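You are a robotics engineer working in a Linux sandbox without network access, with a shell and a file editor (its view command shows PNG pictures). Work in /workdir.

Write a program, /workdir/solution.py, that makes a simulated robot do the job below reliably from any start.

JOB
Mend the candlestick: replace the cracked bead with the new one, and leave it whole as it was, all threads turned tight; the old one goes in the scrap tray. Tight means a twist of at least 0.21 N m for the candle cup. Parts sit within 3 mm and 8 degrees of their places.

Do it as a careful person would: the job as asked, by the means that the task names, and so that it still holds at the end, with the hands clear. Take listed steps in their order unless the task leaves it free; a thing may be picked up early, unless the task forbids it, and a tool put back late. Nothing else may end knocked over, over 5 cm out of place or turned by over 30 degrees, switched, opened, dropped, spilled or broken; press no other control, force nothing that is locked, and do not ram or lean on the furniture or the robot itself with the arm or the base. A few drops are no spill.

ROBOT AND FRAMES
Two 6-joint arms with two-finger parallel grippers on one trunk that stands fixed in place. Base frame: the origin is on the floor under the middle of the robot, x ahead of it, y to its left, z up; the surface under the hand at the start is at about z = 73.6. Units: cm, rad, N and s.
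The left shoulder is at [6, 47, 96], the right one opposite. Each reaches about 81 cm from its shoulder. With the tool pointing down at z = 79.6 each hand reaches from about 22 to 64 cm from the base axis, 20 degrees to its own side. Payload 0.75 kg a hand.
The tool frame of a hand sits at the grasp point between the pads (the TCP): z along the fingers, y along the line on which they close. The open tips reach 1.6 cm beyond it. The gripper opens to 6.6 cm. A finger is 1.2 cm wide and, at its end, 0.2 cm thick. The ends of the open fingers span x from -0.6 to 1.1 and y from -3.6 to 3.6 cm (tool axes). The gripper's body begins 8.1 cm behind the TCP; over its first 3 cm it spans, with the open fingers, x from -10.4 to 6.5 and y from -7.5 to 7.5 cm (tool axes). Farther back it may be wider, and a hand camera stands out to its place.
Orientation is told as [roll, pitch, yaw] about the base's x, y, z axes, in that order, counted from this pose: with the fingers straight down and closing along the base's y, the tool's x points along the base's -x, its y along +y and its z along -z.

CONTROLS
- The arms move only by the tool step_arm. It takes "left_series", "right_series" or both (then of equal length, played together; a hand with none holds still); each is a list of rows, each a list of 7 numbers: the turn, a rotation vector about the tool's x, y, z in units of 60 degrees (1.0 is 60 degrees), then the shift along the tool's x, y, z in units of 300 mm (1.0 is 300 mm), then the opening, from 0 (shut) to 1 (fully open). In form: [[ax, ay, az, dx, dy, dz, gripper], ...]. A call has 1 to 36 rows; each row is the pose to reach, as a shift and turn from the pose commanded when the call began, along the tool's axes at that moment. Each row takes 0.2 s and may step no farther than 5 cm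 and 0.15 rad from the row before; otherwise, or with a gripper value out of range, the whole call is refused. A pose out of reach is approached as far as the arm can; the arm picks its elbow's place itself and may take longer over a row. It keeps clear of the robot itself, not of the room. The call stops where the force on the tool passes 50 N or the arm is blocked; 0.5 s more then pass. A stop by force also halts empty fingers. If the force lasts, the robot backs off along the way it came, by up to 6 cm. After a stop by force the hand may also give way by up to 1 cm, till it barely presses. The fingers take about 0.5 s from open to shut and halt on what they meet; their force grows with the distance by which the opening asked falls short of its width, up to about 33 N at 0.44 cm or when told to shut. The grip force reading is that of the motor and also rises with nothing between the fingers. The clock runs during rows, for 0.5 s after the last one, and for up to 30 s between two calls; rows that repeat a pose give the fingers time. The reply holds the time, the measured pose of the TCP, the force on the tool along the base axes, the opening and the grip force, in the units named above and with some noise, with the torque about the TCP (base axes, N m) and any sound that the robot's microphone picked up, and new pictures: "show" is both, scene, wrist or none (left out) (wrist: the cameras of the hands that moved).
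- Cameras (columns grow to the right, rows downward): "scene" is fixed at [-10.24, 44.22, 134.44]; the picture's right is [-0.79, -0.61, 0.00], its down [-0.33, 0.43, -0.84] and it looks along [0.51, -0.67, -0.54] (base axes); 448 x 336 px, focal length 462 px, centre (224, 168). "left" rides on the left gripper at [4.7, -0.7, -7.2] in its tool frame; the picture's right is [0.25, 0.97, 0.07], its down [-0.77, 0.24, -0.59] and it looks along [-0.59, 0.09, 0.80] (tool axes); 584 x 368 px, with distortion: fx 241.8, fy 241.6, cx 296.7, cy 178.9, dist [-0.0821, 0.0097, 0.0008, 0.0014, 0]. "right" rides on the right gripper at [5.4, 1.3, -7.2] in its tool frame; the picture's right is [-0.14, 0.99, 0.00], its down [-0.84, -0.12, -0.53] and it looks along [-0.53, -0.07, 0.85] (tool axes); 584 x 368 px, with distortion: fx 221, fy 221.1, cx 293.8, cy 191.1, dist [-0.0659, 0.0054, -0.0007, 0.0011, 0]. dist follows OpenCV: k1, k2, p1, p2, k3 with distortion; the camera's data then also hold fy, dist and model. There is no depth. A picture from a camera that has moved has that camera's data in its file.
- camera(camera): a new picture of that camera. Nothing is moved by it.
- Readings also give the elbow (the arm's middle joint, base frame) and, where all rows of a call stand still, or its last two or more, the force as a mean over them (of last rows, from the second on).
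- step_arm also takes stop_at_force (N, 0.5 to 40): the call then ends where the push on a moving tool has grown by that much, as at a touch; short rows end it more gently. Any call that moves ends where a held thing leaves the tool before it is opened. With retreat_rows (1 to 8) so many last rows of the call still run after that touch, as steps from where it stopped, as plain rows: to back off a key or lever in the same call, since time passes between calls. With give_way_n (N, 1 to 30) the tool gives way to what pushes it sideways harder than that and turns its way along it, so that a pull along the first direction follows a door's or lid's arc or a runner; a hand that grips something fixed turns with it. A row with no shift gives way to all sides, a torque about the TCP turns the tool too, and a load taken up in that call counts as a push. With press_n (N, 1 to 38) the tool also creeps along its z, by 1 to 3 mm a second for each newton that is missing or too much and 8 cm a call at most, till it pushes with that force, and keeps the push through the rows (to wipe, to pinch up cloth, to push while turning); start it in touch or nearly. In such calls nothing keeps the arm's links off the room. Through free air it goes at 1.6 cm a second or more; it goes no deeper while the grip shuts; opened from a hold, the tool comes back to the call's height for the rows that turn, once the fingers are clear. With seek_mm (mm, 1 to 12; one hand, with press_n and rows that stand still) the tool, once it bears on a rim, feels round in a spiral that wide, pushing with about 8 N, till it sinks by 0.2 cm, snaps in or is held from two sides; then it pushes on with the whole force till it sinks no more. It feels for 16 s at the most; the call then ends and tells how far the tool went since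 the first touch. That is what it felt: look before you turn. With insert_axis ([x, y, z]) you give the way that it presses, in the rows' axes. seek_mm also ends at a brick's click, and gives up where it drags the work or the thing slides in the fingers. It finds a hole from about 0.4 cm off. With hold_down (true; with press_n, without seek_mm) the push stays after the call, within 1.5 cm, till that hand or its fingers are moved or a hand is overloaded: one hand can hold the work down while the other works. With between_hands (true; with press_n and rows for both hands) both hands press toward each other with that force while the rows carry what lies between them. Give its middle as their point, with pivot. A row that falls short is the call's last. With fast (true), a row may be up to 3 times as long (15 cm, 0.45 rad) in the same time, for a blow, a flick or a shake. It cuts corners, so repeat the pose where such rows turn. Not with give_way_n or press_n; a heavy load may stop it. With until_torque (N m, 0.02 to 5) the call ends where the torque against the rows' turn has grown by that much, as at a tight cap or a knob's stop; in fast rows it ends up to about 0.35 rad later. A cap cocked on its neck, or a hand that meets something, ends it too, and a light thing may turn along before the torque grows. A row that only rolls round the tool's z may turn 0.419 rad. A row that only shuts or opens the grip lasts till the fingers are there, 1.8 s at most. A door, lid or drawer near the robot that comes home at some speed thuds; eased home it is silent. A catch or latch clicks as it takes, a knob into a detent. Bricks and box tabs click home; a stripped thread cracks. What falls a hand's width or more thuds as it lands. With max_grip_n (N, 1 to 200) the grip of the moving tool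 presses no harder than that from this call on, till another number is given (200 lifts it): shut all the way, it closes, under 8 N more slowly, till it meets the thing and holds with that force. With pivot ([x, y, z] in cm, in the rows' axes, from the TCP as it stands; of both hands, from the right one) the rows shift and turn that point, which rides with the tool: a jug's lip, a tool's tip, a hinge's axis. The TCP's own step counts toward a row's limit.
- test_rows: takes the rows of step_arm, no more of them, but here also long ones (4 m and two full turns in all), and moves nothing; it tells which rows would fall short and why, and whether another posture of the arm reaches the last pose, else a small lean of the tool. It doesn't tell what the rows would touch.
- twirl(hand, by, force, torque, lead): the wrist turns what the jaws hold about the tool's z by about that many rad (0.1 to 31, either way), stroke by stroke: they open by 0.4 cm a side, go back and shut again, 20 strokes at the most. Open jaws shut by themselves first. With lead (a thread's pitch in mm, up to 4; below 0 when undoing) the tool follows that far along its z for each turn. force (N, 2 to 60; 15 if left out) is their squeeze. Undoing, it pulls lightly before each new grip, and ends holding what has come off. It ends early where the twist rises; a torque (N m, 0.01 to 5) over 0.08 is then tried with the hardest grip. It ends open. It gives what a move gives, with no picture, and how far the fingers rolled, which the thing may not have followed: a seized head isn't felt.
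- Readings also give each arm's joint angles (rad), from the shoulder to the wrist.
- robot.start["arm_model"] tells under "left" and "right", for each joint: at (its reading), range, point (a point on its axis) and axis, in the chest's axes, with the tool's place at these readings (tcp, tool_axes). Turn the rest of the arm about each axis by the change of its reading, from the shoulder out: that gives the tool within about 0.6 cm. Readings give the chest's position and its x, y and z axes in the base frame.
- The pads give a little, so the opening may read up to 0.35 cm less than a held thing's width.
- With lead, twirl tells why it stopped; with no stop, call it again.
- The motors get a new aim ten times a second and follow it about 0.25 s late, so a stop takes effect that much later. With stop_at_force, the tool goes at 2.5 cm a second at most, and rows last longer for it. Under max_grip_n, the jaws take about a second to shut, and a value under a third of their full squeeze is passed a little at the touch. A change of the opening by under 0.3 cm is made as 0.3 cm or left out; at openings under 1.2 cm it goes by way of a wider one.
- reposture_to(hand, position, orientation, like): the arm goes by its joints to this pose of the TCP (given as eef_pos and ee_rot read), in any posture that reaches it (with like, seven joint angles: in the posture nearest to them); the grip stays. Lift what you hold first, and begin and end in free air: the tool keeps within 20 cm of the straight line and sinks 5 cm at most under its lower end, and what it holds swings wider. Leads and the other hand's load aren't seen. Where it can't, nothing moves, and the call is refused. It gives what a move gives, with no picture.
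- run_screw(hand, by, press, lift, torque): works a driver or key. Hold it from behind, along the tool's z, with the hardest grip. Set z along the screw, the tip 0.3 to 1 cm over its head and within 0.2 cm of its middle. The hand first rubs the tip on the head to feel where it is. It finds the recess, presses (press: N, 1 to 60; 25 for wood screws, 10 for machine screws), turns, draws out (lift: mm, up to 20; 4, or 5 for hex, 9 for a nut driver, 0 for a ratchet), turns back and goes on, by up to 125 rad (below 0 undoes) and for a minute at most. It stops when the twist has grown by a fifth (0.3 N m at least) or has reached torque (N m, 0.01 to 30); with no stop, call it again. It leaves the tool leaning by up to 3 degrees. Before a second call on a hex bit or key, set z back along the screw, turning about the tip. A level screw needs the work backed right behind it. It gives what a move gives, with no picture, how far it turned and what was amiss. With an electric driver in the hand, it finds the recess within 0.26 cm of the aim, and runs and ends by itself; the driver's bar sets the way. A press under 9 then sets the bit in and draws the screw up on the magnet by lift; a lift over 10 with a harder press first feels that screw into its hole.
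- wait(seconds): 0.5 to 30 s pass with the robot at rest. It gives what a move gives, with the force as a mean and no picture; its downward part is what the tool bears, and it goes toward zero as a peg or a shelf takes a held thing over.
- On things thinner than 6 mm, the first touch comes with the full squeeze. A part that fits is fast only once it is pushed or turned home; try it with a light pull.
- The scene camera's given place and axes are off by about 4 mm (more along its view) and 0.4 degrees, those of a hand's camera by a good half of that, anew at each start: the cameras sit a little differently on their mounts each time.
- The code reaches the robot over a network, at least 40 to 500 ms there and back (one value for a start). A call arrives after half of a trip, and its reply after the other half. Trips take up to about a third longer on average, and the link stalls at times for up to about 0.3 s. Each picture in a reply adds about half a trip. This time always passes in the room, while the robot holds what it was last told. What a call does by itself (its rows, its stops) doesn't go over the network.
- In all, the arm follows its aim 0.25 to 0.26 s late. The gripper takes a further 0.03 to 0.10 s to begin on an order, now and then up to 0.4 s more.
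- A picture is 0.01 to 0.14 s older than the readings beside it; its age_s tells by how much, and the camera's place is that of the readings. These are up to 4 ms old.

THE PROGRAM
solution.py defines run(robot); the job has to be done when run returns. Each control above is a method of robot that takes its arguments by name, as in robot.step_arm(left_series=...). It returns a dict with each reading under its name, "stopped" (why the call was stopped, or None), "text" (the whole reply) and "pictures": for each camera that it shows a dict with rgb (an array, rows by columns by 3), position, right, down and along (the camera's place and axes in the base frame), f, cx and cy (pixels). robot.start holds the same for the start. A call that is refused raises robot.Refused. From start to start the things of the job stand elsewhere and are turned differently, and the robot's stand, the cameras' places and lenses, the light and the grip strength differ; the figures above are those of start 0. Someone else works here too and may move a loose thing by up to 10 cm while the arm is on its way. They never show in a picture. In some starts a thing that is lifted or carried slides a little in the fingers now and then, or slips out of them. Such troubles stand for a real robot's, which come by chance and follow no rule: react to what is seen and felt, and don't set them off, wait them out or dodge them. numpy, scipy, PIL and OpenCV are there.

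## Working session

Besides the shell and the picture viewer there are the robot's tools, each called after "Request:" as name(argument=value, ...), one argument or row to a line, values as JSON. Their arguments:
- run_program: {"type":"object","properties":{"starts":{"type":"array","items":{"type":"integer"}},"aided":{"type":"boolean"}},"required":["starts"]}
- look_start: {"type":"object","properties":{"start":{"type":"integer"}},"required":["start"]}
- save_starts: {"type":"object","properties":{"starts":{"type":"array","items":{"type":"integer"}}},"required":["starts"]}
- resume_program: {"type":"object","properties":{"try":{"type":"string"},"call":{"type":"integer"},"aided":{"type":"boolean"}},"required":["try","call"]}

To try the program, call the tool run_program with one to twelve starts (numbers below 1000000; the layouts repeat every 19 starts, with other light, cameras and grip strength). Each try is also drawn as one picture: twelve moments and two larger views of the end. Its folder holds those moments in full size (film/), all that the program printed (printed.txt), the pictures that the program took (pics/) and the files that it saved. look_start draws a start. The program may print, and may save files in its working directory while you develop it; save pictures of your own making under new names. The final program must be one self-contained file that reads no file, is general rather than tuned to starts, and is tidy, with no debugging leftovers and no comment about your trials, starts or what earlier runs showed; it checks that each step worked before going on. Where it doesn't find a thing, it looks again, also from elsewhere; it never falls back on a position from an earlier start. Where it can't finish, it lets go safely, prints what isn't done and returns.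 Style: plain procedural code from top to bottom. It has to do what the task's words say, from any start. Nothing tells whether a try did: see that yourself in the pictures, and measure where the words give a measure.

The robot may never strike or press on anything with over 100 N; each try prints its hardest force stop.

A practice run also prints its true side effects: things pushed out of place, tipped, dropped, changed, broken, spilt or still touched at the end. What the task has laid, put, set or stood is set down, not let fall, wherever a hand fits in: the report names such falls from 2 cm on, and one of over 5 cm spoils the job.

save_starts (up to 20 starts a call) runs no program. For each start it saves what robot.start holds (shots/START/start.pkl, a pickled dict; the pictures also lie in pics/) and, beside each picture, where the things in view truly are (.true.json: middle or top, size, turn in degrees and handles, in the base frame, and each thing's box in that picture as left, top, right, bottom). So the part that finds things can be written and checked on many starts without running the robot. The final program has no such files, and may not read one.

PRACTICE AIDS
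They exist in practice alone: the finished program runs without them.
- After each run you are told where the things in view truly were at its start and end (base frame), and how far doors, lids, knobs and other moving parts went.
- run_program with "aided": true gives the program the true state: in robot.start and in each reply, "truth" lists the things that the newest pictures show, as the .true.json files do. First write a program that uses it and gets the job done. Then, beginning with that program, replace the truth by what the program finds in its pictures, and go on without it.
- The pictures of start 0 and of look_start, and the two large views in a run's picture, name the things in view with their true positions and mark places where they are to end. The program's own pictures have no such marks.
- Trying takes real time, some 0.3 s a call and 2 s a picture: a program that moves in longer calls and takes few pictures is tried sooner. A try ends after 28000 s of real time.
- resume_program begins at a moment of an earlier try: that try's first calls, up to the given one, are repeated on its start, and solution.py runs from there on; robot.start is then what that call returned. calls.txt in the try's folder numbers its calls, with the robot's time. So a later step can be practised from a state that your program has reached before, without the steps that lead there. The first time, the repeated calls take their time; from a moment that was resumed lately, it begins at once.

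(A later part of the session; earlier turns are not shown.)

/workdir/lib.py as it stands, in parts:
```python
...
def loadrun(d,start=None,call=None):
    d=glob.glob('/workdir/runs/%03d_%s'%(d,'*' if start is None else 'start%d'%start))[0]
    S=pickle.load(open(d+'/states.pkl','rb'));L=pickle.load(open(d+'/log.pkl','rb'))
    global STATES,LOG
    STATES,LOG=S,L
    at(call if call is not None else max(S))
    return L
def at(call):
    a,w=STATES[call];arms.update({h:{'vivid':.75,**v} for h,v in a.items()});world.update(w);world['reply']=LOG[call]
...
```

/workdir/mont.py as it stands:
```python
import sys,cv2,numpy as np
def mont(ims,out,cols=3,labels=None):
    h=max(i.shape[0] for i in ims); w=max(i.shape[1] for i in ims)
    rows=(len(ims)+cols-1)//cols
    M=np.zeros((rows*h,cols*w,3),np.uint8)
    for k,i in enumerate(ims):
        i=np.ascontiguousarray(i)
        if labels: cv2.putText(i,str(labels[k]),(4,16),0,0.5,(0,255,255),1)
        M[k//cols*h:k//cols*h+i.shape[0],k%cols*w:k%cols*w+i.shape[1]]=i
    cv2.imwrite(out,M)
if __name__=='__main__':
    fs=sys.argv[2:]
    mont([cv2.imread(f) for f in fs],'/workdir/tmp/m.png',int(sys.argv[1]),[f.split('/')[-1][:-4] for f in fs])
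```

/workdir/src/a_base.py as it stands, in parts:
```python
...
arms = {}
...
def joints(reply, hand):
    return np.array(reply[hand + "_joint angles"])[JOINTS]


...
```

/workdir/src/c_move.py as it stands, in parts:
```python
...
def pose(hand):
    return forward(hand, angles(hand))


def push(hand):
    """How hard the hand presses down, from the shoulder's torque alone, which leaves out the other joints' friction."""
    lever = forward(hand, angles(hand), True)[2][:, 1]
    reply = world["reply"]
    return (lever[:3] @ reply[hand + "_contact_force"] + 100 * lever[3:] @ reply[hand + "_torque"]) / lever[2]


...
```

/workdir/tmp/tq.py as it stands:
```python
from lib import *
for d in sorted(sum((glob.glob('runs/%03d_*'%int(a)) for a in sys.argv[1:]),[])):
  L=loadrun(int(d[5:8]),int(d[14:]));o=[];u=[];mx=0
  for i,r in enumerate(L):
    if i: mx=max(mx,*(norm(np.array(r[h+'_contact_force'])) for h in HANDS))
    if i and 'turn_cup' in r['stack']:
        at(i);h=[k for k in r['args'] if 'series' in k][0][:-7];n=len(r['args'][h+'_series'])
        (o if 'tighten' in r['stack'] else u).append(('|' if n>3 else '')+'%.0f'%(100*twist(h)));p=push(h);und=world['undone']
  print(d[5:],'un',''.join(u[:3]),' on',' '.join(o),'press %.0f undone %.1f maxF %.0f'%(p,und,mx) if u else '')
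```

Request:
run_program(
  starts=[115,118,122,123,124,129,131,114,116,117,119,120],
)

```text
start 115: the program ran to its end; ended at 1004 s after 473 calls; force stops 0; side effects: none; picture: runs/022_start115/film.png
truly, at the start (base frame, cm): candlestick foot middle [40.8, 12.3, 81.9], turned -68.0 degrees; brass spacer middle [40.8, 12.3, 78.5], turned -68.0 degrees; large blue bead middle [40.8, 12.3, 80.4], turned -68.0 degrees; new bead middle [33.5, 22.7, 76.6], turned -58.0 degrees; large blue bead middle [40.8, 12.3, 86.3], turned -68.0 degrees; candle cup middle [40.8, 12.3, 89.7], turned -68.0 degrees; cracked bead middle [40.8, 12.3, 83.3], turned -68.0 degrees; scrap tray top [54.7, -0.9, 75.4], turned 131.0 degrees; label middle [25.3, 32.7, 79.3], turned -49.0 degrees; label feeder middle [30.0, 36.8, 79.1], turned -49.0 degrees; repair board middle [42.3, 8.7, 74.6], turned -49.0 degrees; scrap tray middle [54.7, -0.9, 76.2], turned 131.0 degrees; mailer tuck flap middle [19.5, 45.3, 74.3], turned to -0.0 degrees (shut 90.0, open 0.0); mailer lid middle [12.4, 47.5, 74.3], turned to -0.0 degrees (shut 90.0, open 0.0); candlestick leaflet middle [73.9, 20.3, 87.5], turned -60.0 degrees
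truly, at the end (base frame, cm): candlestick foot middle [42.7, 11.9, 81.9], turned -77.0 degrees; brass spacer middle [42.7, 11.9, 78.5], turned -77.0 degrees; large blue bead middle [42.7, 11.9, 80.4], turned -77.0 degrees; new bead middle [42.7, 11.9, 83.3], turned -69.0 degrees; large blue bead middle [42.7, 11.9, 86.3], turned -76.0 degrees; candle cup middle [42.7, 11.9, 89.7], turned -170.0 degrees; cracked bead middle [55.2, -1.5, 77.0], turned -69.0 degrees; scrap tray top [55.8, -1.6, 75.4], turned 131.0 degrees; label feeder middle [30.0, 36.8, 79.1], turned -49.0 degrees; label middle [25.3, 32.7, 79.3], turned -49.0 degrees; mailer leaflet middle [33.3, 77.1, 87.5], turned -49.0 degrees
truly, parts that move: mailer tuck flap turns from 90 (shut) to 0 (open) degrees: -0 at the start, -0 to -0 on the way, -0 at the end; mailer lid turns from 90 (shut) to 0 (open) degrees: -0 at the start, -0 to -0 on the way, -0 at the end; mailer left lid wing turns from 90 (shut) to 0 (open) degrees: 0 at the start, 0 to 0 on the way, 0 at the end
The candlestick is mended.
real 891 cpu 18

start 118: the program ran to its end; ended at 1306 s after 580 calls; force stops 0; side effects: none; picture: runs/022_start118/film.png
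truly, at the start (base frame, cm): candlestick foot middle [41.7, -1.6, 80.4], turned -61.0 degrees; brass spacer middle [41.7, -1.6, 77.2], turned -61.0 degrees; large blue bead middle [41.7, -1.6, 79.0], turned -61.0 degrees; new bead middle [43.9, 6.6, 75.4], turned -81.0 degrees; large blue bead middle [41.7, -1.6, 84.6], turned -61.0 degrees; candle cup middle [41.7, -1.6, 87.8], turned -61.0 degrees; cracked bead middle [41.7, -1.6, 81.8], turned -61.0 degrees; scrap tray top [48.3, -18.0, 74.3], turned -155.0 degrees; label middle [43.3, 22.7, 78.1], turned -88.0 degrees; label feeder middle [49.5, 22.9, 78.0], turned -88.0 degrees; scrap tray middle [48.3, -18.0, 75.1], turned -155.0 degrees; repair board middle [44.8, -7.4, 73.5], turned -93.0 degrees; mailer right front ear middle [40.4, 40.5, 73.2], turned to -0.0 degrees (shut 90.0, open 0.0)
truly, at the end (base frame, cm): candlestick foot middle [40.9, -2.1, 80.4], turned -74.0 degrees; brass spacer middle [40.8, -2.1, 77.2], turned -74.0 degrees; large blue bead middle [40.8, -2.1, 79.0], turned -74.0 degrees; new bead middle [40.9, -2.2, 81.8], turned 132.0 degrees; large blue bead middle [40.8, -2.2, 84.6], turned 106.0 degrees; candle cup middle [40.9, -2.1, 87.8], turned 34.0 degrees; cracked bead middle [48.1, -18.0, 75.8], turned -137.0 degrees; scrap tray top [48.4, -17.9, 74.3], turned -155.0 degrees; mailer right front ear middle [40.4, 40.5, 73.2], turned to -0.0 degrees (shut 90.0, open 0.0); mailer front wall middle [34.3, 49.1, 73.2], turned to 0.0 degrees (shut 90.0, open 0.0); mailer right outer wall middle [47.1, 44.2, 73.2], turned to -0.0 degrees (shut 90.0, open 0.0); mailer right wall top middle [48.7, 41.8, 73.2], turned to -0.0 degrees (shut 90.0, open 0.0); mailer middle [40.7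, 53.5, 73.2], turned -55.0 degrees; label middle [43.3, 22.7, 78.1], turned -88.0 degrees; mailer right inner wall middle [50.4, 39.5, 73.2], turned to -0.0 degrees (shut 90.0, open 0.0); mailer right back ear middle [52.9, 49.2, 73.2], turned to 0.0 degrees (shut 90.0, open 0.0)
truly, parts that move: mailer right front ear turns from 90 (shut) to 0 (open) degrees: -0 at the start, -0 to -0 on the way, -0 at the end; mailer right inner wall turns from 90 (shut) to 0 (open) degrees: -0 at the start, -0 to -0 on the way, -0 at the end; mailer right wall top turns from 90 (shut) to 0 (open) degrees: -0 at the start, -0 to -0 on the way, -0 at the end; mailer right outer wall turns from 90 (shut) to 0 (open) degrees: -0 at the start, -0 to -0 on the way, -0 at the end; mailer front wall turns from 90 (shut) to 0 (open) degrees: 0 at the start, 0 to 0 on the way, 0 at the end; mailer right back ear turns from 90 (shut) to 0 (open) degrees: 0 at the start, 0 to 0 on the way, 0 at the end; mailer left front ear turns from 90 (shut) to 0 (open) degrees: -0 at the start, -0 to -0 on the way, -0 at the end
The candlestick is mended.
real 1119 cpu 21

start 122: the program ran to its end; ended at 1245 s after 619 calls; force stops 0; side effects: none; picture: runs/022_start122/film.png
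truly, at the start (base frame, cm): candlestick foot middle [42.0, -0.8, 81.2], turned -69.0 degrees; brass spacer middle [42.0, -0.8, 77.8], turned -69.0 degrees; large blue bead middle [42.0, -0.8, 79.6], turned -69.0 degrees; new bead middle [36.7, 8.3, 75.9], turned -37.0 degrees; large blue bead middle [42.0, -0.8, 85.6], turned -69.0 degrees; candle cup middle [42.0, -0.8, 88.9], turned -69.0 degrees; cracked bead middle [42.0, -0.8, 82.6], turned -69.0 degrees; scrap tray top [57.6, 4.6, 74.7], turned -61.0 degrees; label middle [28.0, 24.3, 78.5], turned -45.0 degrees; repair board middle [49.7, -1.5, 73.9], turned -40.0 degrees; label feeder middle [32.4, 28.7, 78.4], turned -45.0 degrees; mailer right inner wall middle [18.0, 23.1, 73.6], turned to -0.0 degrees (shut 90.0, open 0.0); scrap tray middle [57.6, 4.6, 75.6], turned -61.0 degrees; mailer right wall top middle [16.1, 25.2, 73.6], turned to -0.0 degrees (shut 90.0, open 0.0); mailer right outer wall middle [14.1, 27.4, 73.6], turned to -0.0 degrees (shut 90.0, open 0.0); mailer right back ear middle [19.2, 33.1, 73.6], turned to 0.0 degrees (shut 90.0, open 0.0)
truly, at the end (base frame, cm): candlestick foot middle [40.6, -3.0, 81.2], turned 97.0 degrees; brass spacer middle [40.6, -3.0, 77.8], turned 97.0 degrees; large blue bead middle [40.6, -3.0, 79.6], turned 97.0 degrees; new bead middle [40.6, -3.0, 82.6], turned -25.0 degrees; large blue bead middle [40.6, -3.0, 85.6], turned -20.0 degrees; candle cup middle [40.6, -3.0, 88.9], turned 71.0 degrees; cracked bead middle [57.7, 4.9, 76.3], turned 150.0 degrees; scrap tray top [57.7, 4.7, 74.7], turned -61.0 degrees; label feeder middle [32.4, 28.7, 78.4], turned -45.0 degrees; label middle [28.0, 24.3, 78.5], turned -45.0 degrees; mailer right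 lid wing middle [24.6, 39.1, 73.6], turned to 0.0 degrees (shut 90.0, open 0.0); mailer tuck flap middle [23.3, 51.2, 73.6], turned to -0.0 degrees (shut 90.0, open 0.0); mailer leaflet middle [32.4, 69.2, 86.7], turned -45.0 degrees; mailer lid middle [17.9, 46.2, 73.6], turned to -0.0 degrees (shut 90.0, open 0.0); mailer right back ear middle [19.2, 33.1, 73.6], turned to 0.0 degrees (shut 90.0, open 0.0); candlestick leaflet middle [64.9, 27.5, 86.7], turned -46.0 degrees
truly, parts that move: mailer right inner wall turns from 90 (shut) to 0 (open) degrees: -0 at the start, -0 to -0 on the way, -0 at the end; mailer right wall top turns from 90 (shut) to 0 (open) degrees: -0 at the start, -0 to -0 on the way, -0 at the end; mailer right outer wall turns from 90 (shut) to 0 (open) degrees: -0 at the start, -0 to -0 on the way, -0 at the end; mailer right back ear turns from 90 (shut) to 0 (open) degrees: 0 at the start, 0 to 0 on the way, 0 at the end; mailer right lid wing turns from 90 (shut) to 0 (open) degrees: 0 at the start, 0 to 0 on the way, 0 at the end; mailer lid turns from 90 (shut) to 0 (open) degrees: -0 at the start, -0 to -0 on the way, -0 at the end; mailer tuck flap turns from 90 (shut) to 0 (open) degrees: -0 at the start, -0 to -0 on the way, -0 at the end; mailer right front ear turns from 90 (shut) to 0 (open) degrees: -0 at the start, -0 to -0 on the way, -0 at the end
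Trying to unscrew the cup: the candlestick still stands too far off.
Trying to unscrew the cup: the cup doesn't come off the rod.
The candlestick is mended.
real 1205 cpu 22

start 123: the program ran to its end; ended at 1165 s after 565 calls; force stops 0; side effects: none; picture: runs/022_start123/film.png
truly, at the start (base frame, cm): candlestick foot middle [47.6, 8.5, 82.2], turned -27.0 degrees; brass spacer middle [47.6, 8.5, 78.9], turned -27.0 degrees; large blue bead middle [47.6, 8.5, 80.7], turned -27.0 degrees; new bead middle [40.1, 16.0, 77.2], turned -58.0 degrees; large blue bead middle [47.6, 8.5, 86.4], turned -27.0 degrees; candle cup middle [47.6, 8.5, 89.6], turned -27.0 degrees; cracked bead middle [47.6, 8.5, 83.6], turned -27.0 degrees; scrap tray top [52.1, -6.9, 76.0], turned 48.0 degrees; label feeder middle [33.2, 33.8, 79.7], turned -50.0 degrees; label middle [28.4, 29.8, 79.8], turned -50.0 degrees; scrap tray middle [52.1, -6.9, 76.9], turned 48.0 degrees; repair board middle [46.9, 3.1, 75.2], turned -54.0 degrees; mailer right inner wall middle [26.1, 39.4, 74.9], turned to -0.0 degrees (shut 90.0, open 0.0); mailer right outer wall middle [21.1, 42.3, 74.9], turned to -0.0 degrees (shut 90.0, open 0.0); candlestick leaflet middle [78.8, 21.6, 88.1], turned -67.0 degrees; mailer right lid wing middle [27.7, 56.6, 74.9], turned to 0.0 degrees (shut 90.0, open 0.0)
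truly, at the end (base frame, cm): candlestick foot middle [47.8, 8.5, 82.2], turned -55.0 degrees; brass spacer middle [47.8, 8.5, 78.9], turned -55.0 degrees; large blue bead middle [47.8, 8.5, 80.7], turned -55.0 degrees; new bead middle [47.8, 8.5, 83.5], turned -176.0 degrees; large blue bead middle [47.8, 8.5, 86.4], turned 3.0 degrees; candle cup middle [47.8, 8.5, 89.6], turned -178.0 degrees; cracked bead middle [52.3, -6.9, 77.6], turned -128.0 degrees; scrap tray top [52.2, -7.0, 76.0], turned 47.0 degrees; label feeder middle [33.2, 33.8, 79.7], turned -50.0 degrees; label middle [28.4, 29.8, 79.8], turned -50.0 degrees; mailer right inner wall middle [26.1, 39.4, 74.9], turned to -0.0 degrees (shut 90.0, open 0.0); mailer right wall top middle [23.6, 40.8, 74.9], turned to -0.0 degrees (shut 90.0, open 0.0); mailer right back ear middle [24.3, 49.3, 74.9], turned to 0.0 degrees (shut 90.0, open 0.0); mailer right outer wall middle [21.1, 42.3, 74.9], turned to -0.0 degrees (shut 90.0, open 0.0); mailer right lid wing middle [27.7, 56.6, 74.9], turned to 0.0 degrees (shut 90.0, open 0.0); mailer right front ear middle [16.6, 36.1, 74.9], turned to -0.0 degrees (shut 90.0, open 0.0)
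truly, parts that move: mailer right inner wall turns from 90 (shut) to 0 (open) degrees: -0 at the start, -0 to -0 on the way, -0 at the end; mailer right outer wall turns from 90 (shut) to 0 (open) degrees: -0 at the start, -0 to -0 on the way, -0 at the end; mailer right lid wing turns from 90 (shut) to 0 (open) degrees: 0 at the start, 0 to 0 on the way, 0 at the end; mailer right front ear turns from 90 (shut) to 0 (open) degrees: -0 at the start, -0 to -0 on the way, -0 at the end; mailer right back ear turns from 90 (shut) to 0 (open) degrees: 0 at the start, 0 to 0 on the way, 0 at the end; mailer right wall top turns from 90 (shut) to 0 (open) degrees: -0 at the start, -0 to -0 on the way, -0 at the end; mailer tuck flap turns from 90 (shut) to 0 (open) degrees: -0 at the start, -0 to -0 on the way, -0 at the end
The candlestick is mended.
real 1070 cpu 19

start 124: the program ran to its end; ended at 1090 s after 493 calls; force stops 0; side effects: none; picture: runs/022_start124/film.png
truly, at the start (base frame, cm): candlestick foot middle [37.2, -12.5, 81.7], turned -118.0 degrees; brass spacer middle [37.2, -12.5, 78.3], turned -118.0 degrees; large blue bead middle [37.2, -12.5, 80.2], turned -118.0 degrees; new bead middle [33.2, 5.0, 76.5], turned -84.0 degrees; large blue bead middle [37.2, -12.5, 86.1], turned -118.0 degrees; candle cup middle [37.2, -12.5, 89.4], turned -118.0 degrees; cracked bead middle [37.2, -12.5, 83.1], turned -118.0 degrees; scrap tray top [25.1, 10.8, 75.3], turned 177.0 degrees; label middle [34.0, 20.8, 79.1], turned -85.0 degrees; scrap tray middle [25.1, 10.8, 76.3], turned 177.0 degrees; label feeder middle [40.1, 21.4, 79.0], turned -85.0 degrees; repair board middle [34.4, -11.4, 74.5], turned -83.0 degrees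; mailer right inner wall middle [37.9, 31.5, 74.2], turned to -0.0 degrees (shut 90.0, open 0.0); candlestick leaflet middle [64.5, -14.9, 87.3], turned -71.0 degrees; mailer right front ear middle [27.8, 32.0, 74.2], turned to -0.0 degrees (shut 90.0, open 0.0); mailer right wall top middle [36.1, 33.8, 74.2], turned to -0.0 degrees (shut 90.0, open 0.0)
truly, at the end (base frame, cm): candlestick foot middle [37.4, -12.2, 81.7], turned -124.0 degrees; brass spacer middle [37.4, -12.2, 78.3], turned -124.0 degrees; large blue bead middle [37.4, -12.1, 80.2], turned -124.0 degrees; new bead middle [37.4, -12.2, 83.1], turned -102.0 degrees; large blue bead middle [37.4, -12.2, 86.1], turned -125.0 degrees; candle cup middle [37.4, -12.2, 89.4], turned -13.0 degrees; cracked bead middle [25.2, 10.6, 76.9], turned 147.0 degrees; scrap tray top [25.2, 10.7, 75.3], turned 177.0 degrees; mailer right outer wall middle [34.3, 36.1, 74.2], turned to -0.0 degrees (shut 90.0, open 0.0); mailer right wall top middle [36.1, 33.8, 74.2], turned to -0.0 degrees (shut 90.0, open 0.0); mailer right inner wall middle [37.9, 31.5, 74.2], turned to -0.0 degrees (shut 90.0, open 0.0); label middle [34.0, 20.8, 79.1], turned -85.0 degrees; label feeder middle [40.1, 21.4, 79.0], turned -85.0 degrees; repair board middle [34.4, -11.4, 74.5], turned -83.0 degrees; candlestick leaflet middle [64.5, -14.9, 87.3], turned -71.0 degrees; scrap tray middle [25.2, 10.7, 76.3], turned 177.0 degrees
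truly, parts that move: mailer right inner wall turns from 90 (shut) to 0 (open) degrees: -0 at the start, -0 to -0 on the way, -0 at the end; mailer right front ear turns from 90 (shut) to 0 (open) degrees: -0 at the start, -0 to -0 on the way, -0 at the end; mailer right wall top turns from 90 (shut) to 0 (open) degrees: -0 at the start, -0 to -0 on the way, -0 at the end; mailer right outer wall turns from 90 (shut) to 0 (open) degrees: -0 at the start, -0 to -0 on the way, -0 at the end; mailer back wall turns from 90 (shut) to 0 (open) degrees: -0 at the start, -0 to -0 on the way, -0 at the end; mailer right back ear turns from 90 (shut) to 0 (open) degrees: 0 at the start, 0 to 0 on the way, 0 at the end; mailer right lid wing turns from 90 (shut) to 0 (open) degrees: 0 at the start, 0 to 0 on the way, 0 at the end; mailer lid turns from 90 (shut) to 0 (open) degrees: -0 at the start, -0 to -0 on the way, -0 at the end
Trying to thread the new bead: the new bead isn't where it lay.
The candlestick is mended.
real 966 cpu 19

start 129: the program ran to its end; ended at 1264 s after 514 calls; force stops 0; side effects: none; picture: runs/022_start129/film.png
truly, at the start (base frame, cm): candlestick foot middle [38.8, -4.7, 80.7], turned -86.0 degrees; brass spacer middle [38.8, -4.7, 77.3], turned -86.0 degrees; large blue bead middle [38.8, -4.7, 79.2], turned -86.0 degrees; new bead middle [40.3, 6.6, 75.4], turned -78.0 degrees; large blue bead middle [38.8, -4.7, 85.1], turned -86.0 degrees; candle cup middle [38.8, -4.7, 88.5], turned -86.0 degrees; cracked bead middle [38.8, -4.7, 82.1], turned -86.0 degrees; scrap tray top [45.7, -17.1, 74.2], turned -101.0 degrees; label middle [39.1, 19.6, 78.0], turned -91.0 degrees; label feeder middle [45.3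, 19.5, 77.9], turned -91.0 degrees; scrap tray middle [45.7, -17.1, 75.2], turned -101.0 degrees; repair board middle [41.9, -11.6, 73.4], turned -89.0 degrees; mailer right inner wall middle [43.8, 34.4, 73.1], turned to -0.0 degrees (shut 90.0, open 0.0); mailer right front ear middle [34.1, 37.0, 73.1], turned to -0.0 degrees (shut 90.0, open 0.0); mailer right wall top middle [42.6, 37.0, 73.1], turned to -0.0 degrees (shut 90.0, open 0.0); candlestick leaflet middle [71.9, -16.5, 86.3], turned -92.0 degrees
truly, at the end (base frame, cm): candlestick foot middle [38.7, -4.6, 80.7], turned -86.0 degrees; brass spacer middle [38.7, -4.7, 77.3], turned -86.0 degrees; large blue bead middle [38.8, -4.6, 79.2], turned -86.0 degrees; new bead middle [38.8, -4.6, 82.1], turned -158.0 degrees; large blue bead middle [38.8, -4.6, 85.1], turned -87.0 degrees; candle cup middle [38.7, -4.6, 88.5], turned -110.0 degrees; cracked bead middle [46.0, -17.2, 75.8], turned -131.0 degrees; scrap tray top [45.8, -17.1, 74.2], turned -101.0 degrees; label middle [39.1, 19.6, 78.0], turned -91.0 degrees; label feeder middle [45.3, 19.5, 77.9], turned -91.0 degrees; scrap tray middle [45.8, -17.1, 75.2], turned -101.0 degrees; mailer leaflet middle [74.6, 47.4, 86.3], turned -91.0 degrees; repair board middle [41.9, -11.6, 73.4], turned -89.0 degrees
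truly, parts that move: mailer right inner wall turns from 90 (shut) to 0 (open) degrees: -0 at the start, -0 to -0 on the way, -0 at the end; mailer right front ear turns from 90 (shut) to 0 (open) degrees: -0 at the start, -0 to -0 on the way, -0 at the end; mailer right wall top turns from 90 (shut) to 0 (open) degrees: -0 at the start, -0 to -0 on the way, -0 at the end; mailer right outer wall turns from 90 (shut) to 0 (open) degrees: -0 at the start, -0 to -0 on the way, -0 at the end; mailer front wall turns from 90 (shut) to 0 (open) degrees: 0 at the start, 0 to 0 on the way, 0 at the end; mailer right lid wing turns from 90 (shut) to 0 (open) degrees: 0 at the start, 0 to 0 on the way, 0 at the end; mailer left outer wall turns from 90 (shut) to 0 (open) degrees: -0 at the start, -0 to -0 on the way, -0 at the end; mailer right back ear turns from 90 (shut) to 0 (open) degrees: 0 at the start, 0 to 0 on the way, 0 at the end
The candlestick is mended.
real 1085 cpu 19

start 131: the program ran to its end; ended at 1040 s after 479 calls; force stops 0; side effects: none; picture: runs/022_start131/film.png
truly, at the start (base frame, cm): candlestick foot middle [44.5, -7.2, 81.7], turned -118.0 degrees; brass spacer middle [44.5, -7.2, 78.6], turned -118.0 degrees; large blue bead middle [44.5, -7.2, 80.3], turned -118.0 degrees; new bead middle [42.3, 5.6, 76.8], turned -87.0 degrees; large blue bead middle [44.5, -7.2, 85.9], turned -118.0 degrees; candle cup middle [44.5, -7.2, 89.0], turned -118.0 degrees; cracked bead middle [44.5, -7.2, 83.1], turned -118.0 degrees; scrap tray top [51.5, -22.4, 75.7], turned 15.0 degrees; label middle [40.5, 27.7, 79.6], turned -86.0 degrees; label feeder middle [46.7, 28.1, 79.4], turned -86.0 degrees; repair board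 middle [43.0, -9.4, 74.9], turned -76.0 degrees; scrap tray middle [51.5, -22.4, 76.7], turned 15.0 degrees; mailer right lid wing middle [42.2, 40.1, 74.6], turned to 0.0 degrees (shut 90.0, open 0.0); mailer right back ear middle [35.5, 44.5, 74.6], turned to 0.0 degrees (shut 90.0, open 0.0)
truly, at the end (base frame, cm): candlestick foot middle [44.7, -6.9, 81.7], turned -121.0 degrees; brass spacer middle [44.7, -7.0, 78.6], turned -121.0 degrees; large blue bead middle [44.7, -6.9, 80.3], turned -121.0 degrees; new bead middle [44.7, -6.9, 83.1], turned -70.0 degrees; large blue bead middle [44.7, -6.9, 85.9], turned -124.0 degrees; candle cup middle [44.7, -6.9, 89.0], turned -164.0 degrees; cracked bead middle [51.3, -22.5, 77.2], turned -76.0 degrees; scrap tray top [51.6, -22.2, 75.7], turned 15.0 degrees; label middle [40.5, 27.7, 79.6], turned -86.0 degrees; label feeder middle [46.7, 28.1, 79.4], turned -86.0 degrees; scrap tray middle [51.6, -22.2, 76.7], turned 15.0 degrees; repair board middle [43.1, -9.2, 74.9], turned -76.0 degrees
truly, parts that move: mailer right lid wing turns from 90 (shut) to 0 (open) degrees: 0 at the start, 0 to 0 on the way, 0 at the end; mailer right back ear turns from 90 (shut) to 0 (open) degrees: 0 at the start, 0 to 0 on the way, 0 at the end; mailer right inner wall turns from 90 (shut) to 0 (open) degrees: -0 at the start, -0 to -0 on the way, -0 at the end; mailer tuck flap turns from 90 (shut) to 0 (open) degrees: -0 at the start, -0 to -0 on the way, -0 at the end; mailer lid turns from 90 (shut) to 0 (open) degrees: -0 at the start, -0 to -0 on the way, -0 at the end; mailer right outer wall turns from 90 (shut) to 0 (open) degrees: -0 at the start, -0 to -0 on the way, -0 at the end; mailer back wall turns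 from 90 (shut) to 0 (open) degrees: -0 at the start, -0 to -0 on the way, -0 at the end; mailer right wall top turns from 90 (shut) to 0 (open) degrees: -0 at the start, -0 to -0 on the way, -0 at the end
The candlestick is mended.
real 993 cpu 17

start 114: the program ran to its end; ended at 1931 s after 842 calls; force stops 0; side effects: none; picture: runs/022_start114/film.png
truly, at the start (base frame, cm): candlestick foot middle [38.2, -2.8, 81.2], turned -94.0 degrees; brass spacer middle [38.2, -2.8, 77.9], turned -94.0 degrees; large blue bead middle [38.2, -2.8, 79.7], turned -94.0 degrees; new bead middle [33.7, 9.5, 76.0], turned -90.0 degrees; large blue bead middle [38.2, -2.8, 85.6], turned -94.0 degrees; candle cup middle [38.2, -2.8, 88.9], turned -94.0 degrees; cracked bead middle [38.2, -2.8, 82.6], turned -94.0 degrees; scrap tray top [33.2, -20.6, 74.9], turned 98.0 degrees; label middle [32.6, 27.7, 78.7], turned -85.0 degrees; label feeder middle [38.7, 28.2, 78.6], turned -85.0 degrees; repair board middle [33.0, -4.7, 74.0], turned -93.0 degrees; scrap tray middle [33.2, -20.6, 75.8], turned 98.0 degrees; mailer right lid wing middle [29.4, 40.9, 73.7], turned to 0.0 degrees (shut 90.0, open 0.0); mailer tuck flap middle [41.5, 41.0, 73.7], turned to -0.0 degrees (shut 90.0, open 0.0); candlestick leaflet middle [67.0, -7.3, 86.9], turned -91.0 degrees
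truly, at the end (base frame, cm): candlestick foot middle [38.4, -2.7, 81.2], turned -119.0 degrees; brass spacer middle [38.4, -2.7, 77.9], turned -119.0 degrees; large blue bead middle [38.3, -2.8, 79.7], turned -119.0 degrees; new bead middle [38.3, -2.7, 82.6], turned -107.0 degrees; large blue bead middle [38.4, -2.7, 85.6], turned -121.0 degrees; candle cup middle [38.4, -2.7, 88.9], turned 127.0 degrees; cracked bead middle [33.6, -20.3, 76.4], turned -102.0 degrees; label middle [32.6, 27.7, 78.7], turned -85.0 degrees; label feeder middle [38.7, 28.2, 78.6], turned -85.0 degrees; scrap tray middle [33.4, -20.4, 75.8], turned 98.0 degrees
truly, parts that move: mailer right lid wing turns from 90 (shut) to 0 (open) degrees: 0 at the start, 0 to 0 on the way, 0 at the end; mailer tuck flap turns from 90 (shut) to 0 (open) degrees: -0 at the start, -0 to -0 on the way, -0 at the end; mailer right back ear turns from 90 (shut) to 0 (open) degrees: 0 at the start, 0 to 0 on the way, 0 at the end; mailer lid turns from 90 (shut) to 0 (open) degrees: -0 at the start, -0 to -0 on the way, -0 at the end; mailer back wall turns from 90 (shut) to 0 (open) degrees: -0 at the start, -0 to -0 on the way, -0 at the end; mailer left lid wing turns from 90 (shut) to 0 (open) degrees: 0 at the start, 0 to 0 on the way, 0 at the end; mailer right outer wall turns from 90 (shut) to 0 (open) degrees: -0 at the start, -0 to -0 on the way, -0 at the end; mailer right wall top turns from 90 (shut) to 0 (open) degrees: -0 at the start, -0 to -0 on the way, -0 at the end
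Trying to thread the new bead: the new bead slipped out of the fingers.
Trying to thread the new bead: the new bead isn't where it lay.
The candlestick is mended.
real 1596 cpu 30

start 116: the program ran to its end; ended at 1011 s after 503 calls; force stops 0; side effects: none; picture: runs/022_start116/film.png
truly, at the start (base frame, cm): candlestick foot middle [36.8, -6.0, 81.3], turned -58.0 degrees; brass spacer middle [36.8, -6.0, 77.9], turned -58.0 degrees; large blue bead middle [36.8, -6.0, 79.8], turned -58.0 degrees; new bead middle [34.5, 3.5, 76.1], turned -80.0 degrees; large blue bead middle [36.8, -6.0, 85.6], turned -58.0 degrees; candle cup middle [36.8, -6.0, 88.9], turned -58.0 degrees; cracked bead middle [36.8, -6.0, 82.7], turned -58.0 degrees; scrap tray top [36.9, -26.2, 75.0], turned 121.0 degrees; label middle [34.2, 19.1, 78.8], turned -92.0 degrees; label feeder middle [40.4, 18.9, 78.6], turned -92.0 degrees; scrap tray middle [36.9, -26.2, 75.9], turned 121.0 degrees; repair board middle [35.0, -11.7, 74.1], turned -89.0 degrees; mailer right inner wall middle [28.0, 32.6, 73.8], turned to -0.0 degrees (shut 90.0, open 0.0); candlestick leaflet middle [67.4, -16.6, 87.0], turned -93.0 degrees; mailer right wall top middle [28.2, 35.5, 73.8], turned to -0.0 degrees (shut 90.0, open 0.0); mailer right back ear middle [36.1, 38.5, 73.8], turned to 0.0 degrees (shut 90.0, open 0.0)
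truly, at the end (base frame, cm): candlestick foot middle [36.8, -5.7, 81.3], turned -58.0 degrees; brass spacer middle [36.8, -5.7, 77.9], turned -58.0 degrees; large blue bead middle [36.8, -5.7, 79.8], turned -58.0 degrees; new bead middle [36.8, -5.7, 82.7], turned -31.0 degrees; large blue bead middle [36.8, -5.7, 85.6], turned -58.0 degrees; candle cup middle [36.8, -5.7, 88.9], turned -21.0 degrees; cracked bead middle [37.2, -26.2, 76.5], turned -74.0 degrees; scrap tray top [37.0, -26.1, 75.0], turned 121.0 degrees; scrap tray middle [37.0, -26.1, 75.9], turned 121.0 degrees; label middle [34.2, 19.1, 78.8], turned -92.0 degrees; label feeder middle [40.4, 18.9, 78.6], turned -92.0 degrees; mailer leaflet middle [70.0, 46.5, 87.0], turned -92.0 degrees; repair board middle [35.0, -11.6, 74.1], turned -89.0 degrees; candlestick leaflet middle [67.4, -16.6, 87.0], turned -93.0 degrees
truly, parts that move: mailer right inner wall turns from 90 (shut) to 0 (open) degrees: -0 at the start, -0 to -0 on the way, -0 at the end; mailer right wall top turns from 90 (shut) to 0 (open) degrees: -0 at the start, -0 to -0 on the way, -0 at the end; mailer right back ear turns from 90 (shut) to 0 (open) degrees: 0 at the start, 0 to 0 on the way, 0 at the end; mailer right outer wall turns from 90 (shut) to 0 (open) degrees: -0 at the start, -0 to -0 on the way, -0 at the end; mailer right lid wing turns from 90 (shut) to 0 (open) degrees: 0 at the start, 0 to 0 on the way, 0 at the end; mailer lid turns from 90 (shut) to 0 (open) degrees: -0 at the start, -0 to -0 on the way, -0 at the end; mailer tuck flap turns from 90 (shut) to 0 (open) degrees: -0 at the start, -0 to -0 on the way, -0 at the end; mailer front wall turns from 90 (shut) to 0 (open) degrees: 0 at the start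, 0 to 0 on the way, 0 at the end
Trying to screw the cup on tight: the cup isn't where it lay.
The candlestick is mended.
real 904 cpu 18

start 117: the program ran to its end; ended at 540 s after 206 calls; force stops 0; side effects: stick cup is still touched; picture: runs/022_start117/film.png
truly, at the start (base frame, cm): candlestick foot middle [38.5, -13.0, 80.7], turned -88.0 degrees; brass spacer middle [38.5, -13.0, 77.5], turned -88.0 degrees; large blue bead middle [38.5, -13.0, 79.3], turned -88.0 degrees; new bead middle [34.7, 4.0, 75.8], turned -70.0 degrees; large blue bead middle [38.5, -13.0, 84.9], turned -88.0 degrees; candle cup middle [38.5, -13.0, 88.0], turned -88.0 degrees; cracked bead middle [38.5, -13.0, 82.1], turned -88.0 degrees; scrap tray top [51.6, -7.0, 74.7], turned 49.0 degrees; repair board middle [40.1, -9.4, 73.9], turned -83.0 degrees; scrap tray middle [51.6, -7.0, 75.6], turned 49.0 degrees; label middle [42.1, 23.6, 78.5], turned -87.0 degrees; label feeder middle [48.3, 23.9, 78.4], turned -87.0 degrees; mailer right inner wall middle [32.3, 34.0, 73.6], turned to -0.0 degrees (shut 90.0, open 0.0); mailer right lid wing middle [49.6, 33.4, 73.6], turned to 0.0 degrees (shut 90.0, open 0.0); mailer right wall top middle [33.6, 36.5, 73.6], turned to -0.0 degrees (shut 90.0, open 0.0); mailer right back ear middle [42.1, 36.3, 73.6], turned to 0.0 degrees (shut 90.0, open 0.0)
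truly, at the end (base frame, cm): candlestick foot middle [38.5, -13.0, 80.7], turned -87.0 degrees; brass spacer middle [38.5, -13.0, 77.5], turned -87.0 degrees; large blue bead middle [38.5, -13.0, 79.3], turned -87.0 degrees; new bead middle [34.8, 4.0, 75.8], turned -70.0 degrees; large blue bead middle [38.5, -13.0, 84.9], turned -87.0 degrees; candle cup middle [33.3, -21.9, 84.3], turned 148.0 degrees; cracked bead middle [38.5, -13.0, 82.1], turned -87.0 degrees; scrap tray top [51.7, -6.9, 74.7], turned 49.0 degrees; repair board middle [40.2, -9.4, 73.9], turned -83.0 degrees; scrap tray middle [51.7, -6.9, 75.6], turned 49.0 degrees; mailer right back ear middle [42.1, 36.3, 73.6], turned to 0.0 degrees (shut 90.0, open 0.0); mailer back wall middle [47.1, 45.6, 73.6], turned to -0.0 degrees (shut 90.0, open 0.0); label middle [42.1, 23.6, 78.5], turned -87.0 degrees; mailer right inner wall middle [32.3, 34.0, 73.6], turned to -0.0 degrees (shut 90.0, open 0.0); mailer right lid wing middle [49.6, 33.4, 73.6], turned to 0.0 degrees (shut 90.0, open 0.0); mailer lid middle [53.9, 42.1, 73.6], turned to -0.0 degrees (shut 90.0, open 0.0)
truly, parts that move: mailer right inner wall turns from 90 (shut) to 0 (open) degrees: -0 at the start, -0 to -0 on the way, -0 at the end; mailer right lid wing turns from 90 (shut) to 0 (open) degrees: 0 at the start, 0 to 0 on the way, 0 at the end; mailer right wall top turns from 90 (shut) to 0 (open) degrees: -0 at the start, -0 to -0 on the way, -0 at the end; mailer right back ear turns from 90 (shut) to 0 (open) degrees: 0 at the start, 0 to 0 on the way, 0 at the end; mailer back wall turns from 90 (shut) to 0 (open) degrees: -0 at the start, -0 to -0 on the way, -0 at the end; mailer lid turns from 90 (shut) to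 0 (open) degrees: -0 at the start, -0 to -0 on the way, -0 at the end; mailer tuck flap turns from 90 (shut) to 0 (open) degrees: -0 at the start, -0 to -0 on the way, -0 at the end; mailer right front ear turns from 90 (shut) to 0 (open) degrees: -0 at the start, -0 to -0 on the way, -0 at the end
Trying to unscrew the cup: the place for the cup isn't free.
Trying to unscrew the cup: the place for the cup isn't free.
Trying to unscrew the cup: the place for the cup isn't free.
Trying to unscrew the cup: the place for the cup isn't free.
Trying to unscrew the cup: the place for the cup isn't free.
Trying to unscrew the cup: the place for the cup isn't free.
Trying to get the hands clear: the place for the cup isn't free.
Trying to get the hands clear: the place for the cup isn't free.
Trying to get the hands clear: the place for the cup isn't free.
Trying to get the hands clear: the place for the cup isn't free.
Trying to get the hands clear: the place for the cup isn't free.
Trying to get the hands clear: the place for the cup isn't free.
Not done: unscrew the cup, see the cup on the bench, take off the upper blue bead, see the blue bead on the bench, take off the cracked bead, put the cracked bead in the tray, thread the new bead, thread the blue bead, screw the cup on tight, get the hands clear.
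real 523 cpu 7

start 119: the program ran to its end; ended at 1041 s after 479 calls; force stops 0; side effects: none; picture: runs/022_start119/film.png
truly, at the start (base frame, cm): candlestick foot middle [39.5, -8.2, 80.8], turned -66.0 degrees; brass spacer middle [39.5, -8.2, 77.6], turned -66.0 degrees; large blue bead middle [39.5, -8.2, 79.4], turned -66.0 degrees; new bead middle [33.1, 4.0, 75.9], turned -80.0 degrees; large blue bead middle [39.5, -8.2, 84.9], turned -66.0 degrees; candle cup middle [39.5, -8.2, 88.1], turned -66.0 degrees; cracked bead middle [39.5, -8.2, 82.2], turned -66.0 degrees; scrap tray top [36.9, -28.8, 74.8], turned -11.0 degrees; scrap tray middle [36.9, -28.8, 75.7], turned -11.0 degrees; repair board middle [33.1, -11.0, 74.0], turned -89.0 degrees; label middle [34.5, 22.8, 78.6], turned -86.0 degrees; label feeder middle [40.7, 23.2, 78.5], turned -86.0 degrees; candlestick leaflet middle [67.2, -14.4, 86.8], turned -89.0 degrees
truly, at the end (base frame, cm): candlestick foot middle [39.7, -7.9, 80.8], turned -67.0 degrees; brass spacer middle [39.7, -7.9, 77.6], turned -67.0 degrees; large blue bead middle [39.7, -7.9, 79.4], turned -67.0 degrees; new bead middle [39.7, -8.0, 82.2], turned -32.0 degrees; large blue bead middle [39.7, -7.9, 84.9], turned -68.0 degrees; candle cup middle [39.7, -7.9, 88.1], turned -166.0 degrees; cracked bead middle [37.0, -28.6, 76.3], turned -24.0 degrees; scrap tray top [36.9, -28.6, 74.8], turned -11.0 degrees; scrap tray middle [36.9, -28.6, 75.7], turned -11.0 degrees; label middle [34.5, 22.8, 78.6], turned -86.0 degrees; label feeder middle [40.7, 23.2, 78.5], turned -86.0 degrees; repair board middle [33.1, -10.8, 74.0], turned -88.0 degrees
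truly, parts that move: mailer right inner wall turns from 90 (shut) to 0 (open) degrees: -0 at the start, -0 to -0 on the way, -0 at the end; mailer right front ear turns from 90 (shut) to 0 (open) degrees: -0 at the start, -0 to -0 on the way, -0 at the end; mailer right wall top turns from 90 (shut) to 0 (open) degrees: -0 at the start, -0 to -0 on the way, -0 at the end; mailer right outer wall turns from 90 (shut) to 0 (open) degrees: -0 at the start, -0 to -0 on the way, -0 at the end; mailer back wall turns from 90 (shut) to 0 (open) degrees: -0 at the start, -0 to -0 on the way, -0 at the end; mailer right back ear turns from 90 (shut) to 0 (open) degrees: 0 at the start, 0 to 0 on the way, 0 at the end; mailer lid turns from 90 (shut) to 0 (open) degrees: -0 at the start, -0 to -0 on the way, -0 at the end; mailer right lid wing turns from 90 (shut) to 0 (open) degrees: 0 at the start, 0 to 0 on the way, 0 at the end
The candlestick is mended.
real 1023 cpu 18

start 120: the program ran to its end; ended at 1049 s after 520 calls; force stops 0; side effects: none; picture: runs/022_start120/film.png
truly, at the start (base frame, cm): candlestick foot middle [47.3, 8.2, 81.1], turned -43.0 degrees; brass spacer middle [47.3, 8.2, 77.8], turned -43.0 degrees; large blue bead middle [47.3, 8.2, 79.6], turned -43.0 degrees; new bead middle [45.9, 18.9, 75.9], turned -54.0 degrees; large blue bead middle [47.3, 8.2, 85.5], turned -43.0 degrees; candle cup middle [47.3, 8.2, 88.8], turned -43.0 degrees; cracked bead middle [47.3, 8.2, 82.5], turned -43.0 degrees; scrap tray top [59.2, 16.6, 74.8], turned 1.0 degrees; label middle [30.2, 37.3, 78.7], turned -51.0 degrees; label feeder middle [35.0, 41.2, 78.6], turned -51.0 degrees; repair board middle [55.1, 5.6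, 74.0], turned -59.0 degrees
truly, at the end (base frame, cm): candlestick foot middle [47.6, 8.6, 81.1], turned -144.0 degrees; brass spacer middle [47.6, 8.6, 77.8], turned -144.0 degrees; large blue bead middle [47.6, 8.6, 79.6], turned -144.0 degrees; new bead middle [47.6, 8.7, 82.5], turned 140.0 degrees; large blue bead middle [47.6, 8.6, 85.5], turned -145.0 degrees; candle cup middle [47.6, 8.6, 88.8], turned -91.0 degrees; cracked bead middle [58.9, 16.2, 76.3], turned -32.0 degrees; scrap tray top [59.4, 16.7, 74.8], turned 1.0 degrees; label feeder middle [35.0, 41.2, 78.6], turned -51.0 degrees; label middle [30.2, 37.3, 78.7], turned -51.0 degrees; mailer right lid wing middle [28.7, 50.6, 73.7], turned to 0.0 degrees (shut 90.0, open 0.0); mailer tuck flap middle [35.7, 60.6, 73.7], turned to -0.0 degrees (shut 90.0, open 0.0); mailer right back ear middle [20.7, 49.6, 73.7], turned to 0.0 degrees (shut 90.0, open 0.0); mailer lid middle [28.3, 60.4, 73.7], turned to -0.0 degrees (shut 90.0, open 0.0); mailer right inner wall middle [13.3, 42.9, 73.7], turned to -0.0 degrees (shut 90.0, open 0.0); mailer back wall middle [20.6, 60.2, 73.7], turned to -0.0 degrees (shut 90.0, open 0.0)
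truly, parts that move: mailer right lid wing turns from 90 (shut) to 0 (open) degrees: 0 at the start, 0 to 0 on the way, 0 at the end; mailer tuck flap turns from 90 (shut) to 0 (open) degrees: -0 at the start, -0 to -0 on the way, -0 at the end; mailer right back ear turns from 90 (shut) to 0 (open) degrees: 0 at the start, 0 to 0 on the way, 0 at the end; mailer lid turns from 90 (shut) to 0 (open) degrees: -0 at the start, -0 to -0 on the way, -0 at the end; mailer right inner wall turns from 90 (shut) to 0 (open) degrees: -0 at the start, -0 to -0 on the way, -0 at the end; mailer back wall turns from 90 (shut) to 0 (open) degrees: -0 at the start, -0 to -0 on the way, -0 at the end; mailer right wall top turns from 90 (shut) to 0 (open) degrees: -0 at the start, -0 to -0 on the way, -0 at the end
The candlestick is mended.
real 1103 cpu 18
```

```bash
cd /workdir && cat lib.py; python3 -c "import sys; sys.argv=['x','22']; exec(open('tmp/tq.py').read())"; cat runs/022_start117/notes.txt | cut -c1-220 | head -60; echo; cat runs/022_start122/notes.txt | cut -c1-220 | head -40
```

```text
import glob,pickle,time,sys
exec(''.join(open(f).read() for f in sorted(glob.glob('/workdir/src/[a-y]_*.py'))))
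from mont import mont
np.set_printoptions(precision=2,suppress=True,linewidth=200)
def draw(view,things,zoom=1,crop=None):
    im=np.ascontiguousarray(view['rgb'][:,:,::-1]).astype(np.uint8)
    im=cv2.resize(im,None,fx=zoom,fy=zoom,interpolation=cv2.INTER_CUBIC);P=[]
    for t in things:
        if t is None: continue
        pts,n,k=outline(view,t);px=project(view,t['at']+world['scale']*pts);P+=list(px)
        for u in px: cv2.circle(im,tuple(((u+.5)*zoom).astype(int)),0 if zoom<3 else 1,(0,255,0),-1)
        if zoom>1:
            for u in find_edges(view,t,3)['pixels']: cv2.circle(im,tuple(((u+.5)*zoom).astype(int)),0 if zoom<3 else 1,(255,0,255),-1)
    if crop and P:
        c=((np.min(P,0)+np.max(P,0))/2*zoom).astype(int);x=int(np.clip(c[0]-crop[0]//2,0,im.shape[1]-crop[0]));y=int(np.clip(c[1]-crop[1]//2,0,im.shape[0]-crop[1]))
        im=im[y:y+crop[1],x:x+crop[0]]
    return im
def loadrun(d,start=None,call=None):
    d=glob.glob('/workdir/runs/%03d_%s'%(d,'*' if start is None else 'start%d'%start))[0]
    S=pickle.load(open(d+'/states.pkl','rb'));L=pickle.load(open(d+'/log.pkl','rb'))
    global STATES,LOG
    STATES,LOG=S,L
    at(call if call is not None else max(S))
    return L
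def at(call):
    a,w=STATES[call];arms.update({h:{'vivid':.75,**v} for h,v in a.items()});world.update(w);world['reply']=LOG[call]
def view_at(call):
    at(call);h=[k for k in LOG[call]['pictures'] if k!='scene'][0]
    return make_view(LOG[call],h)
def pics(a=0,b=None): return [i for i,r in enumerate(LOG) if r.get('pictures') and i>=a and (b is None or i<=b)]
022_start114 un |-2|-1|2  on |5 |3 |-1 |0 |4 |-15 26 23 28 27 20 15 20 18 17 17 32 18 35 37 press 13 undone 2.6 maxF 17
022_start115 un |-3|-2|-2  on |1 |1 |1 |17 22 29 27 29 31 35 press 12 undone 9.7 maxF 17
022_start116 un |-3|-1|-5  on |4 |2 |1 |3 |-16 22 29 35 press 8 undone 8.8 maxF 15
022_start117 un |-4|-1|-1  on  press 10 undone 31.0 maxF 33
022_start118 un |-2|-3|-2  on |3 |3 |1 |8 |8 |-15 19 23 29 32 33 32 25 21 32 34 36 press 7 undone 3.6 maxF 19
022_start119 un |-4|0|-2  on |5 |5 |4 |18 18 23 29 27 34 35 press 11 undone 9.7 maxF 19
022_start120 un |-4|-3|-1  on |0 |2 |0 |6 |-2 |4 |-14 20 27 30 35 press 12 undone -2.0 maxF 19
022_start122 un |-1|-4|-6  on |4 |4 |3 |-1 |-1 |-17 21 25 28 27 28 30 21 38 36 press 9 undone 0.9 maxF 19
022_start123 un |-6|0|1  on |1 |-2 |2 |6 |2 |-21 23 24 19 31 15 30 14 28 21 36 31 press 7 undone 1.9 maxF 18
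022_start124 un |-5|-4|-3  on |3 |1 |6 |7 |-14 22 24 26 32 33 35 41 press 10 undone 7.0 maxF 13
022_start129 un |-5|-1|-8  on |4 |5 |5 |4 |-21 25 30 32 37 press 8 undone 4.7 maxF 16
022_start131 un |-4|-4|-4  on |0 |2 |0 |-2 |14 17 19 19 29 31 28 38 press 12 undone 4.4 maxF 18
23 calibrate  -> (0.94,0.95,0.92,0.96,0.95,0.96,0.99,0.97,0.91,0.95)
23 survey  -> None
29 find_tray () -> [51.7  -6.7  77.02]
38 find_part (new bead) -> <[63.32 -3.78 74.98] [ 0.77 -0.1   0.62] m0.45>
41 find_stick () -> 3
121 unscrew (right) -> None
128 lift_off (right,cup) -> None
135 lower (right,[ 42.4  -25.2   76.17],R(az31,lean0)) -> 2.61
135 set_down FAILED the place for the cup isn't free
135 take_off FAILED the place for the cup isn't free
144 lower (right,[ 36.8  -25.6   76.17],R(az5,lean0)) -> 2.53
144 set_down FAILED the place for the cup isn't free
152 lower (right,[ 47.2  -22.8   76.17],R(az30,lean0)) -> 3.16
152 set_down FAILED the place for the cup isn't free
160 lower (right,[30.8  -2.4  76.17],R(az61,lean0)) -> 3.34
160 set_down FAILED the place for the cup isn't free
168 lower (right,[ 46.   -28.8   76.17],R(az24,lean0)) -> 3.13
168 set_down FAILED the place for the cup isn't free
175 lower (right,[ 40.   -29.6   76.17],R(az27,lean0)) -> 3.19
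175 set_down FAILED the place for the cup isn't free
179 set_down FAILED the place for the cup isn't free
184 set_down FAILED the place for the cup isn't free
188 set_down FAILED the place for the cup isn't free
194 set_down FAILED the place for the cup isn't free
200 set_down FAILED the place for the cup isn't free
206 set_down FAILED the place for the cup isn't free

23 calibrate  -> (0.89,0.93,0.97,0.98,0.86,0.88,0.90,0.86,0.96,0.90)
23 survey  -> None
30 find_tray () -> [57.44  4.52 77.38]
41 find_part (new bead) -> <[36.63  8.18 76.08]  m0.95>
45 find_stick () -> 3
65 draw_nearer (right,True) -> None
68 find_stick () -> 3
68 take_off FAILED the candlestick still stands too far off
70 find_stick () -> 3
94 draw_nearer (right,True) -> None
97 find_stick () -> 3
186 unscrew (right) -> None
192 lower (right,[41.07 -2.48 89.59],R(az52,lean-0)) -> 0.06
195 lift_off FAILED the cup doesn't come off the rod
195 take_off FAILED the cup doesn't come off the rod
198 find_stick () -> 3
244 unscrew (right) -> None
251 lift_off (right,cup) -> None
260 lower (right,[ 50.   -12.4   76.65],R(az38,lean-0)) -> -0.05
263 set_down (right,[ 50.   -12.4   76.65],R(az38,lean-0)) -> None
263 take_off (cup) -> None
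272 find_part (cup) -> <[ 49.85 -12.34  76.63]  m0.94>
274 find_stick () -> 2
295 lift_off (right,blue bead) -> None
302 lower (right,[30.    4.4  76.05],R(az35,lean-0)) -> -0.13
305 set_down (right,[30.    4.4  76.05],R(az35,lean-0)) -> None
305 take_off (blue bead) -> None
316 find_part (blue bead) -> <[29.86  4.28 75.86]  m0.95>
320 find_stick () -> 1
320 plan (left,cracked bead,[0. 0. 1.],([40.88 -3.14 82.8 ],[40.88 -3.14 90.7 ]),([57.44  4.52 76.75]),0.30) -> (15.12,left,R(az-55,lean20),R(az-10,lean30))
320 plan (right,cracked bead,[0. 0. 1.],([40.88 -3.14 82.8 ],[40.88 -3.14 90.7 ]),([57.44  4.52 76.75]),0.30) -> (inf,right,None,None)
347 lift_off (left,cracked bead) -> None
355 lower (left,[57.44  4.52 76.75],R(az-10,lean30)) -> -0.03
358 set_down (left,[57.44  4.52 76.75],R(az-10,lean30)) -> None
365 find_tray () -> [57.44  4.52 77.38]
372 find_part (cracked bead) -> <[57.6   4.55 76.42]  m0.94>
372 scrap (cracked bead) -> None
376 find_stick () -> 0
386 find_part (new bead) -> <[36.63  8.13 76.15]  m0.95>
386 plan (right,new bead,[0. 0. 1.],([36.63  8.13 76.15]),([40.93 -3.06 82.96],[40.93 -3.06 90.87]),5) -> (8.06,right,R(az31,lean20),R(az52,lean20))
```

```bash
cd /workdir && cat > tmp/pu.py <<'E'
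from lib import *
L=loadrun(int(sys.argv[1]),int(sys.argv[2]));a,b=int(sys.argv[3]),int(sys.argv[4])
for i in range(a,min(b,len(L)-1)+1):
    at(i);r=L[i];h=[k for k in r['args'] if 'series' in k][0][:-7]
    print(i,'/'.join(r['stack'][1:-1])[-50:].ljust(50),h[0],pose(h)[0],'push %.1f'%push(h),np.array(r[h+'_contact_force']),np.array(r[h+'_torque']),'lag',((arms[h]['aim']-joints(r,h))*1000).round(),'w %.2f'%r[h+'_width'])
E
PYTHONPATH=. python3 tmp/pu.py 22 117 40 160
```

```text
Traceback (most recent call last):
  File "/workdir/tmp/pu.py", line 1, in <module>
    from lib import *
  File "/workdir/lib.py", line 2, in <module>
    exec(''.join(open(f).read() for f in sorted(glob.glob('/workdir/src/[a-y]_*.py'))))
    ~~~~^^^^^^^^^^^^^^^^^^^^^^^^^^^^^^^^^^^^^^^^^^^^^^^^^^^^^^^^^^^^^^^^^^^^^^^^^^^^^^^
  File "<string>", line 2, in <module>
ModuleNotFoundError: No module named 'cv2'
```

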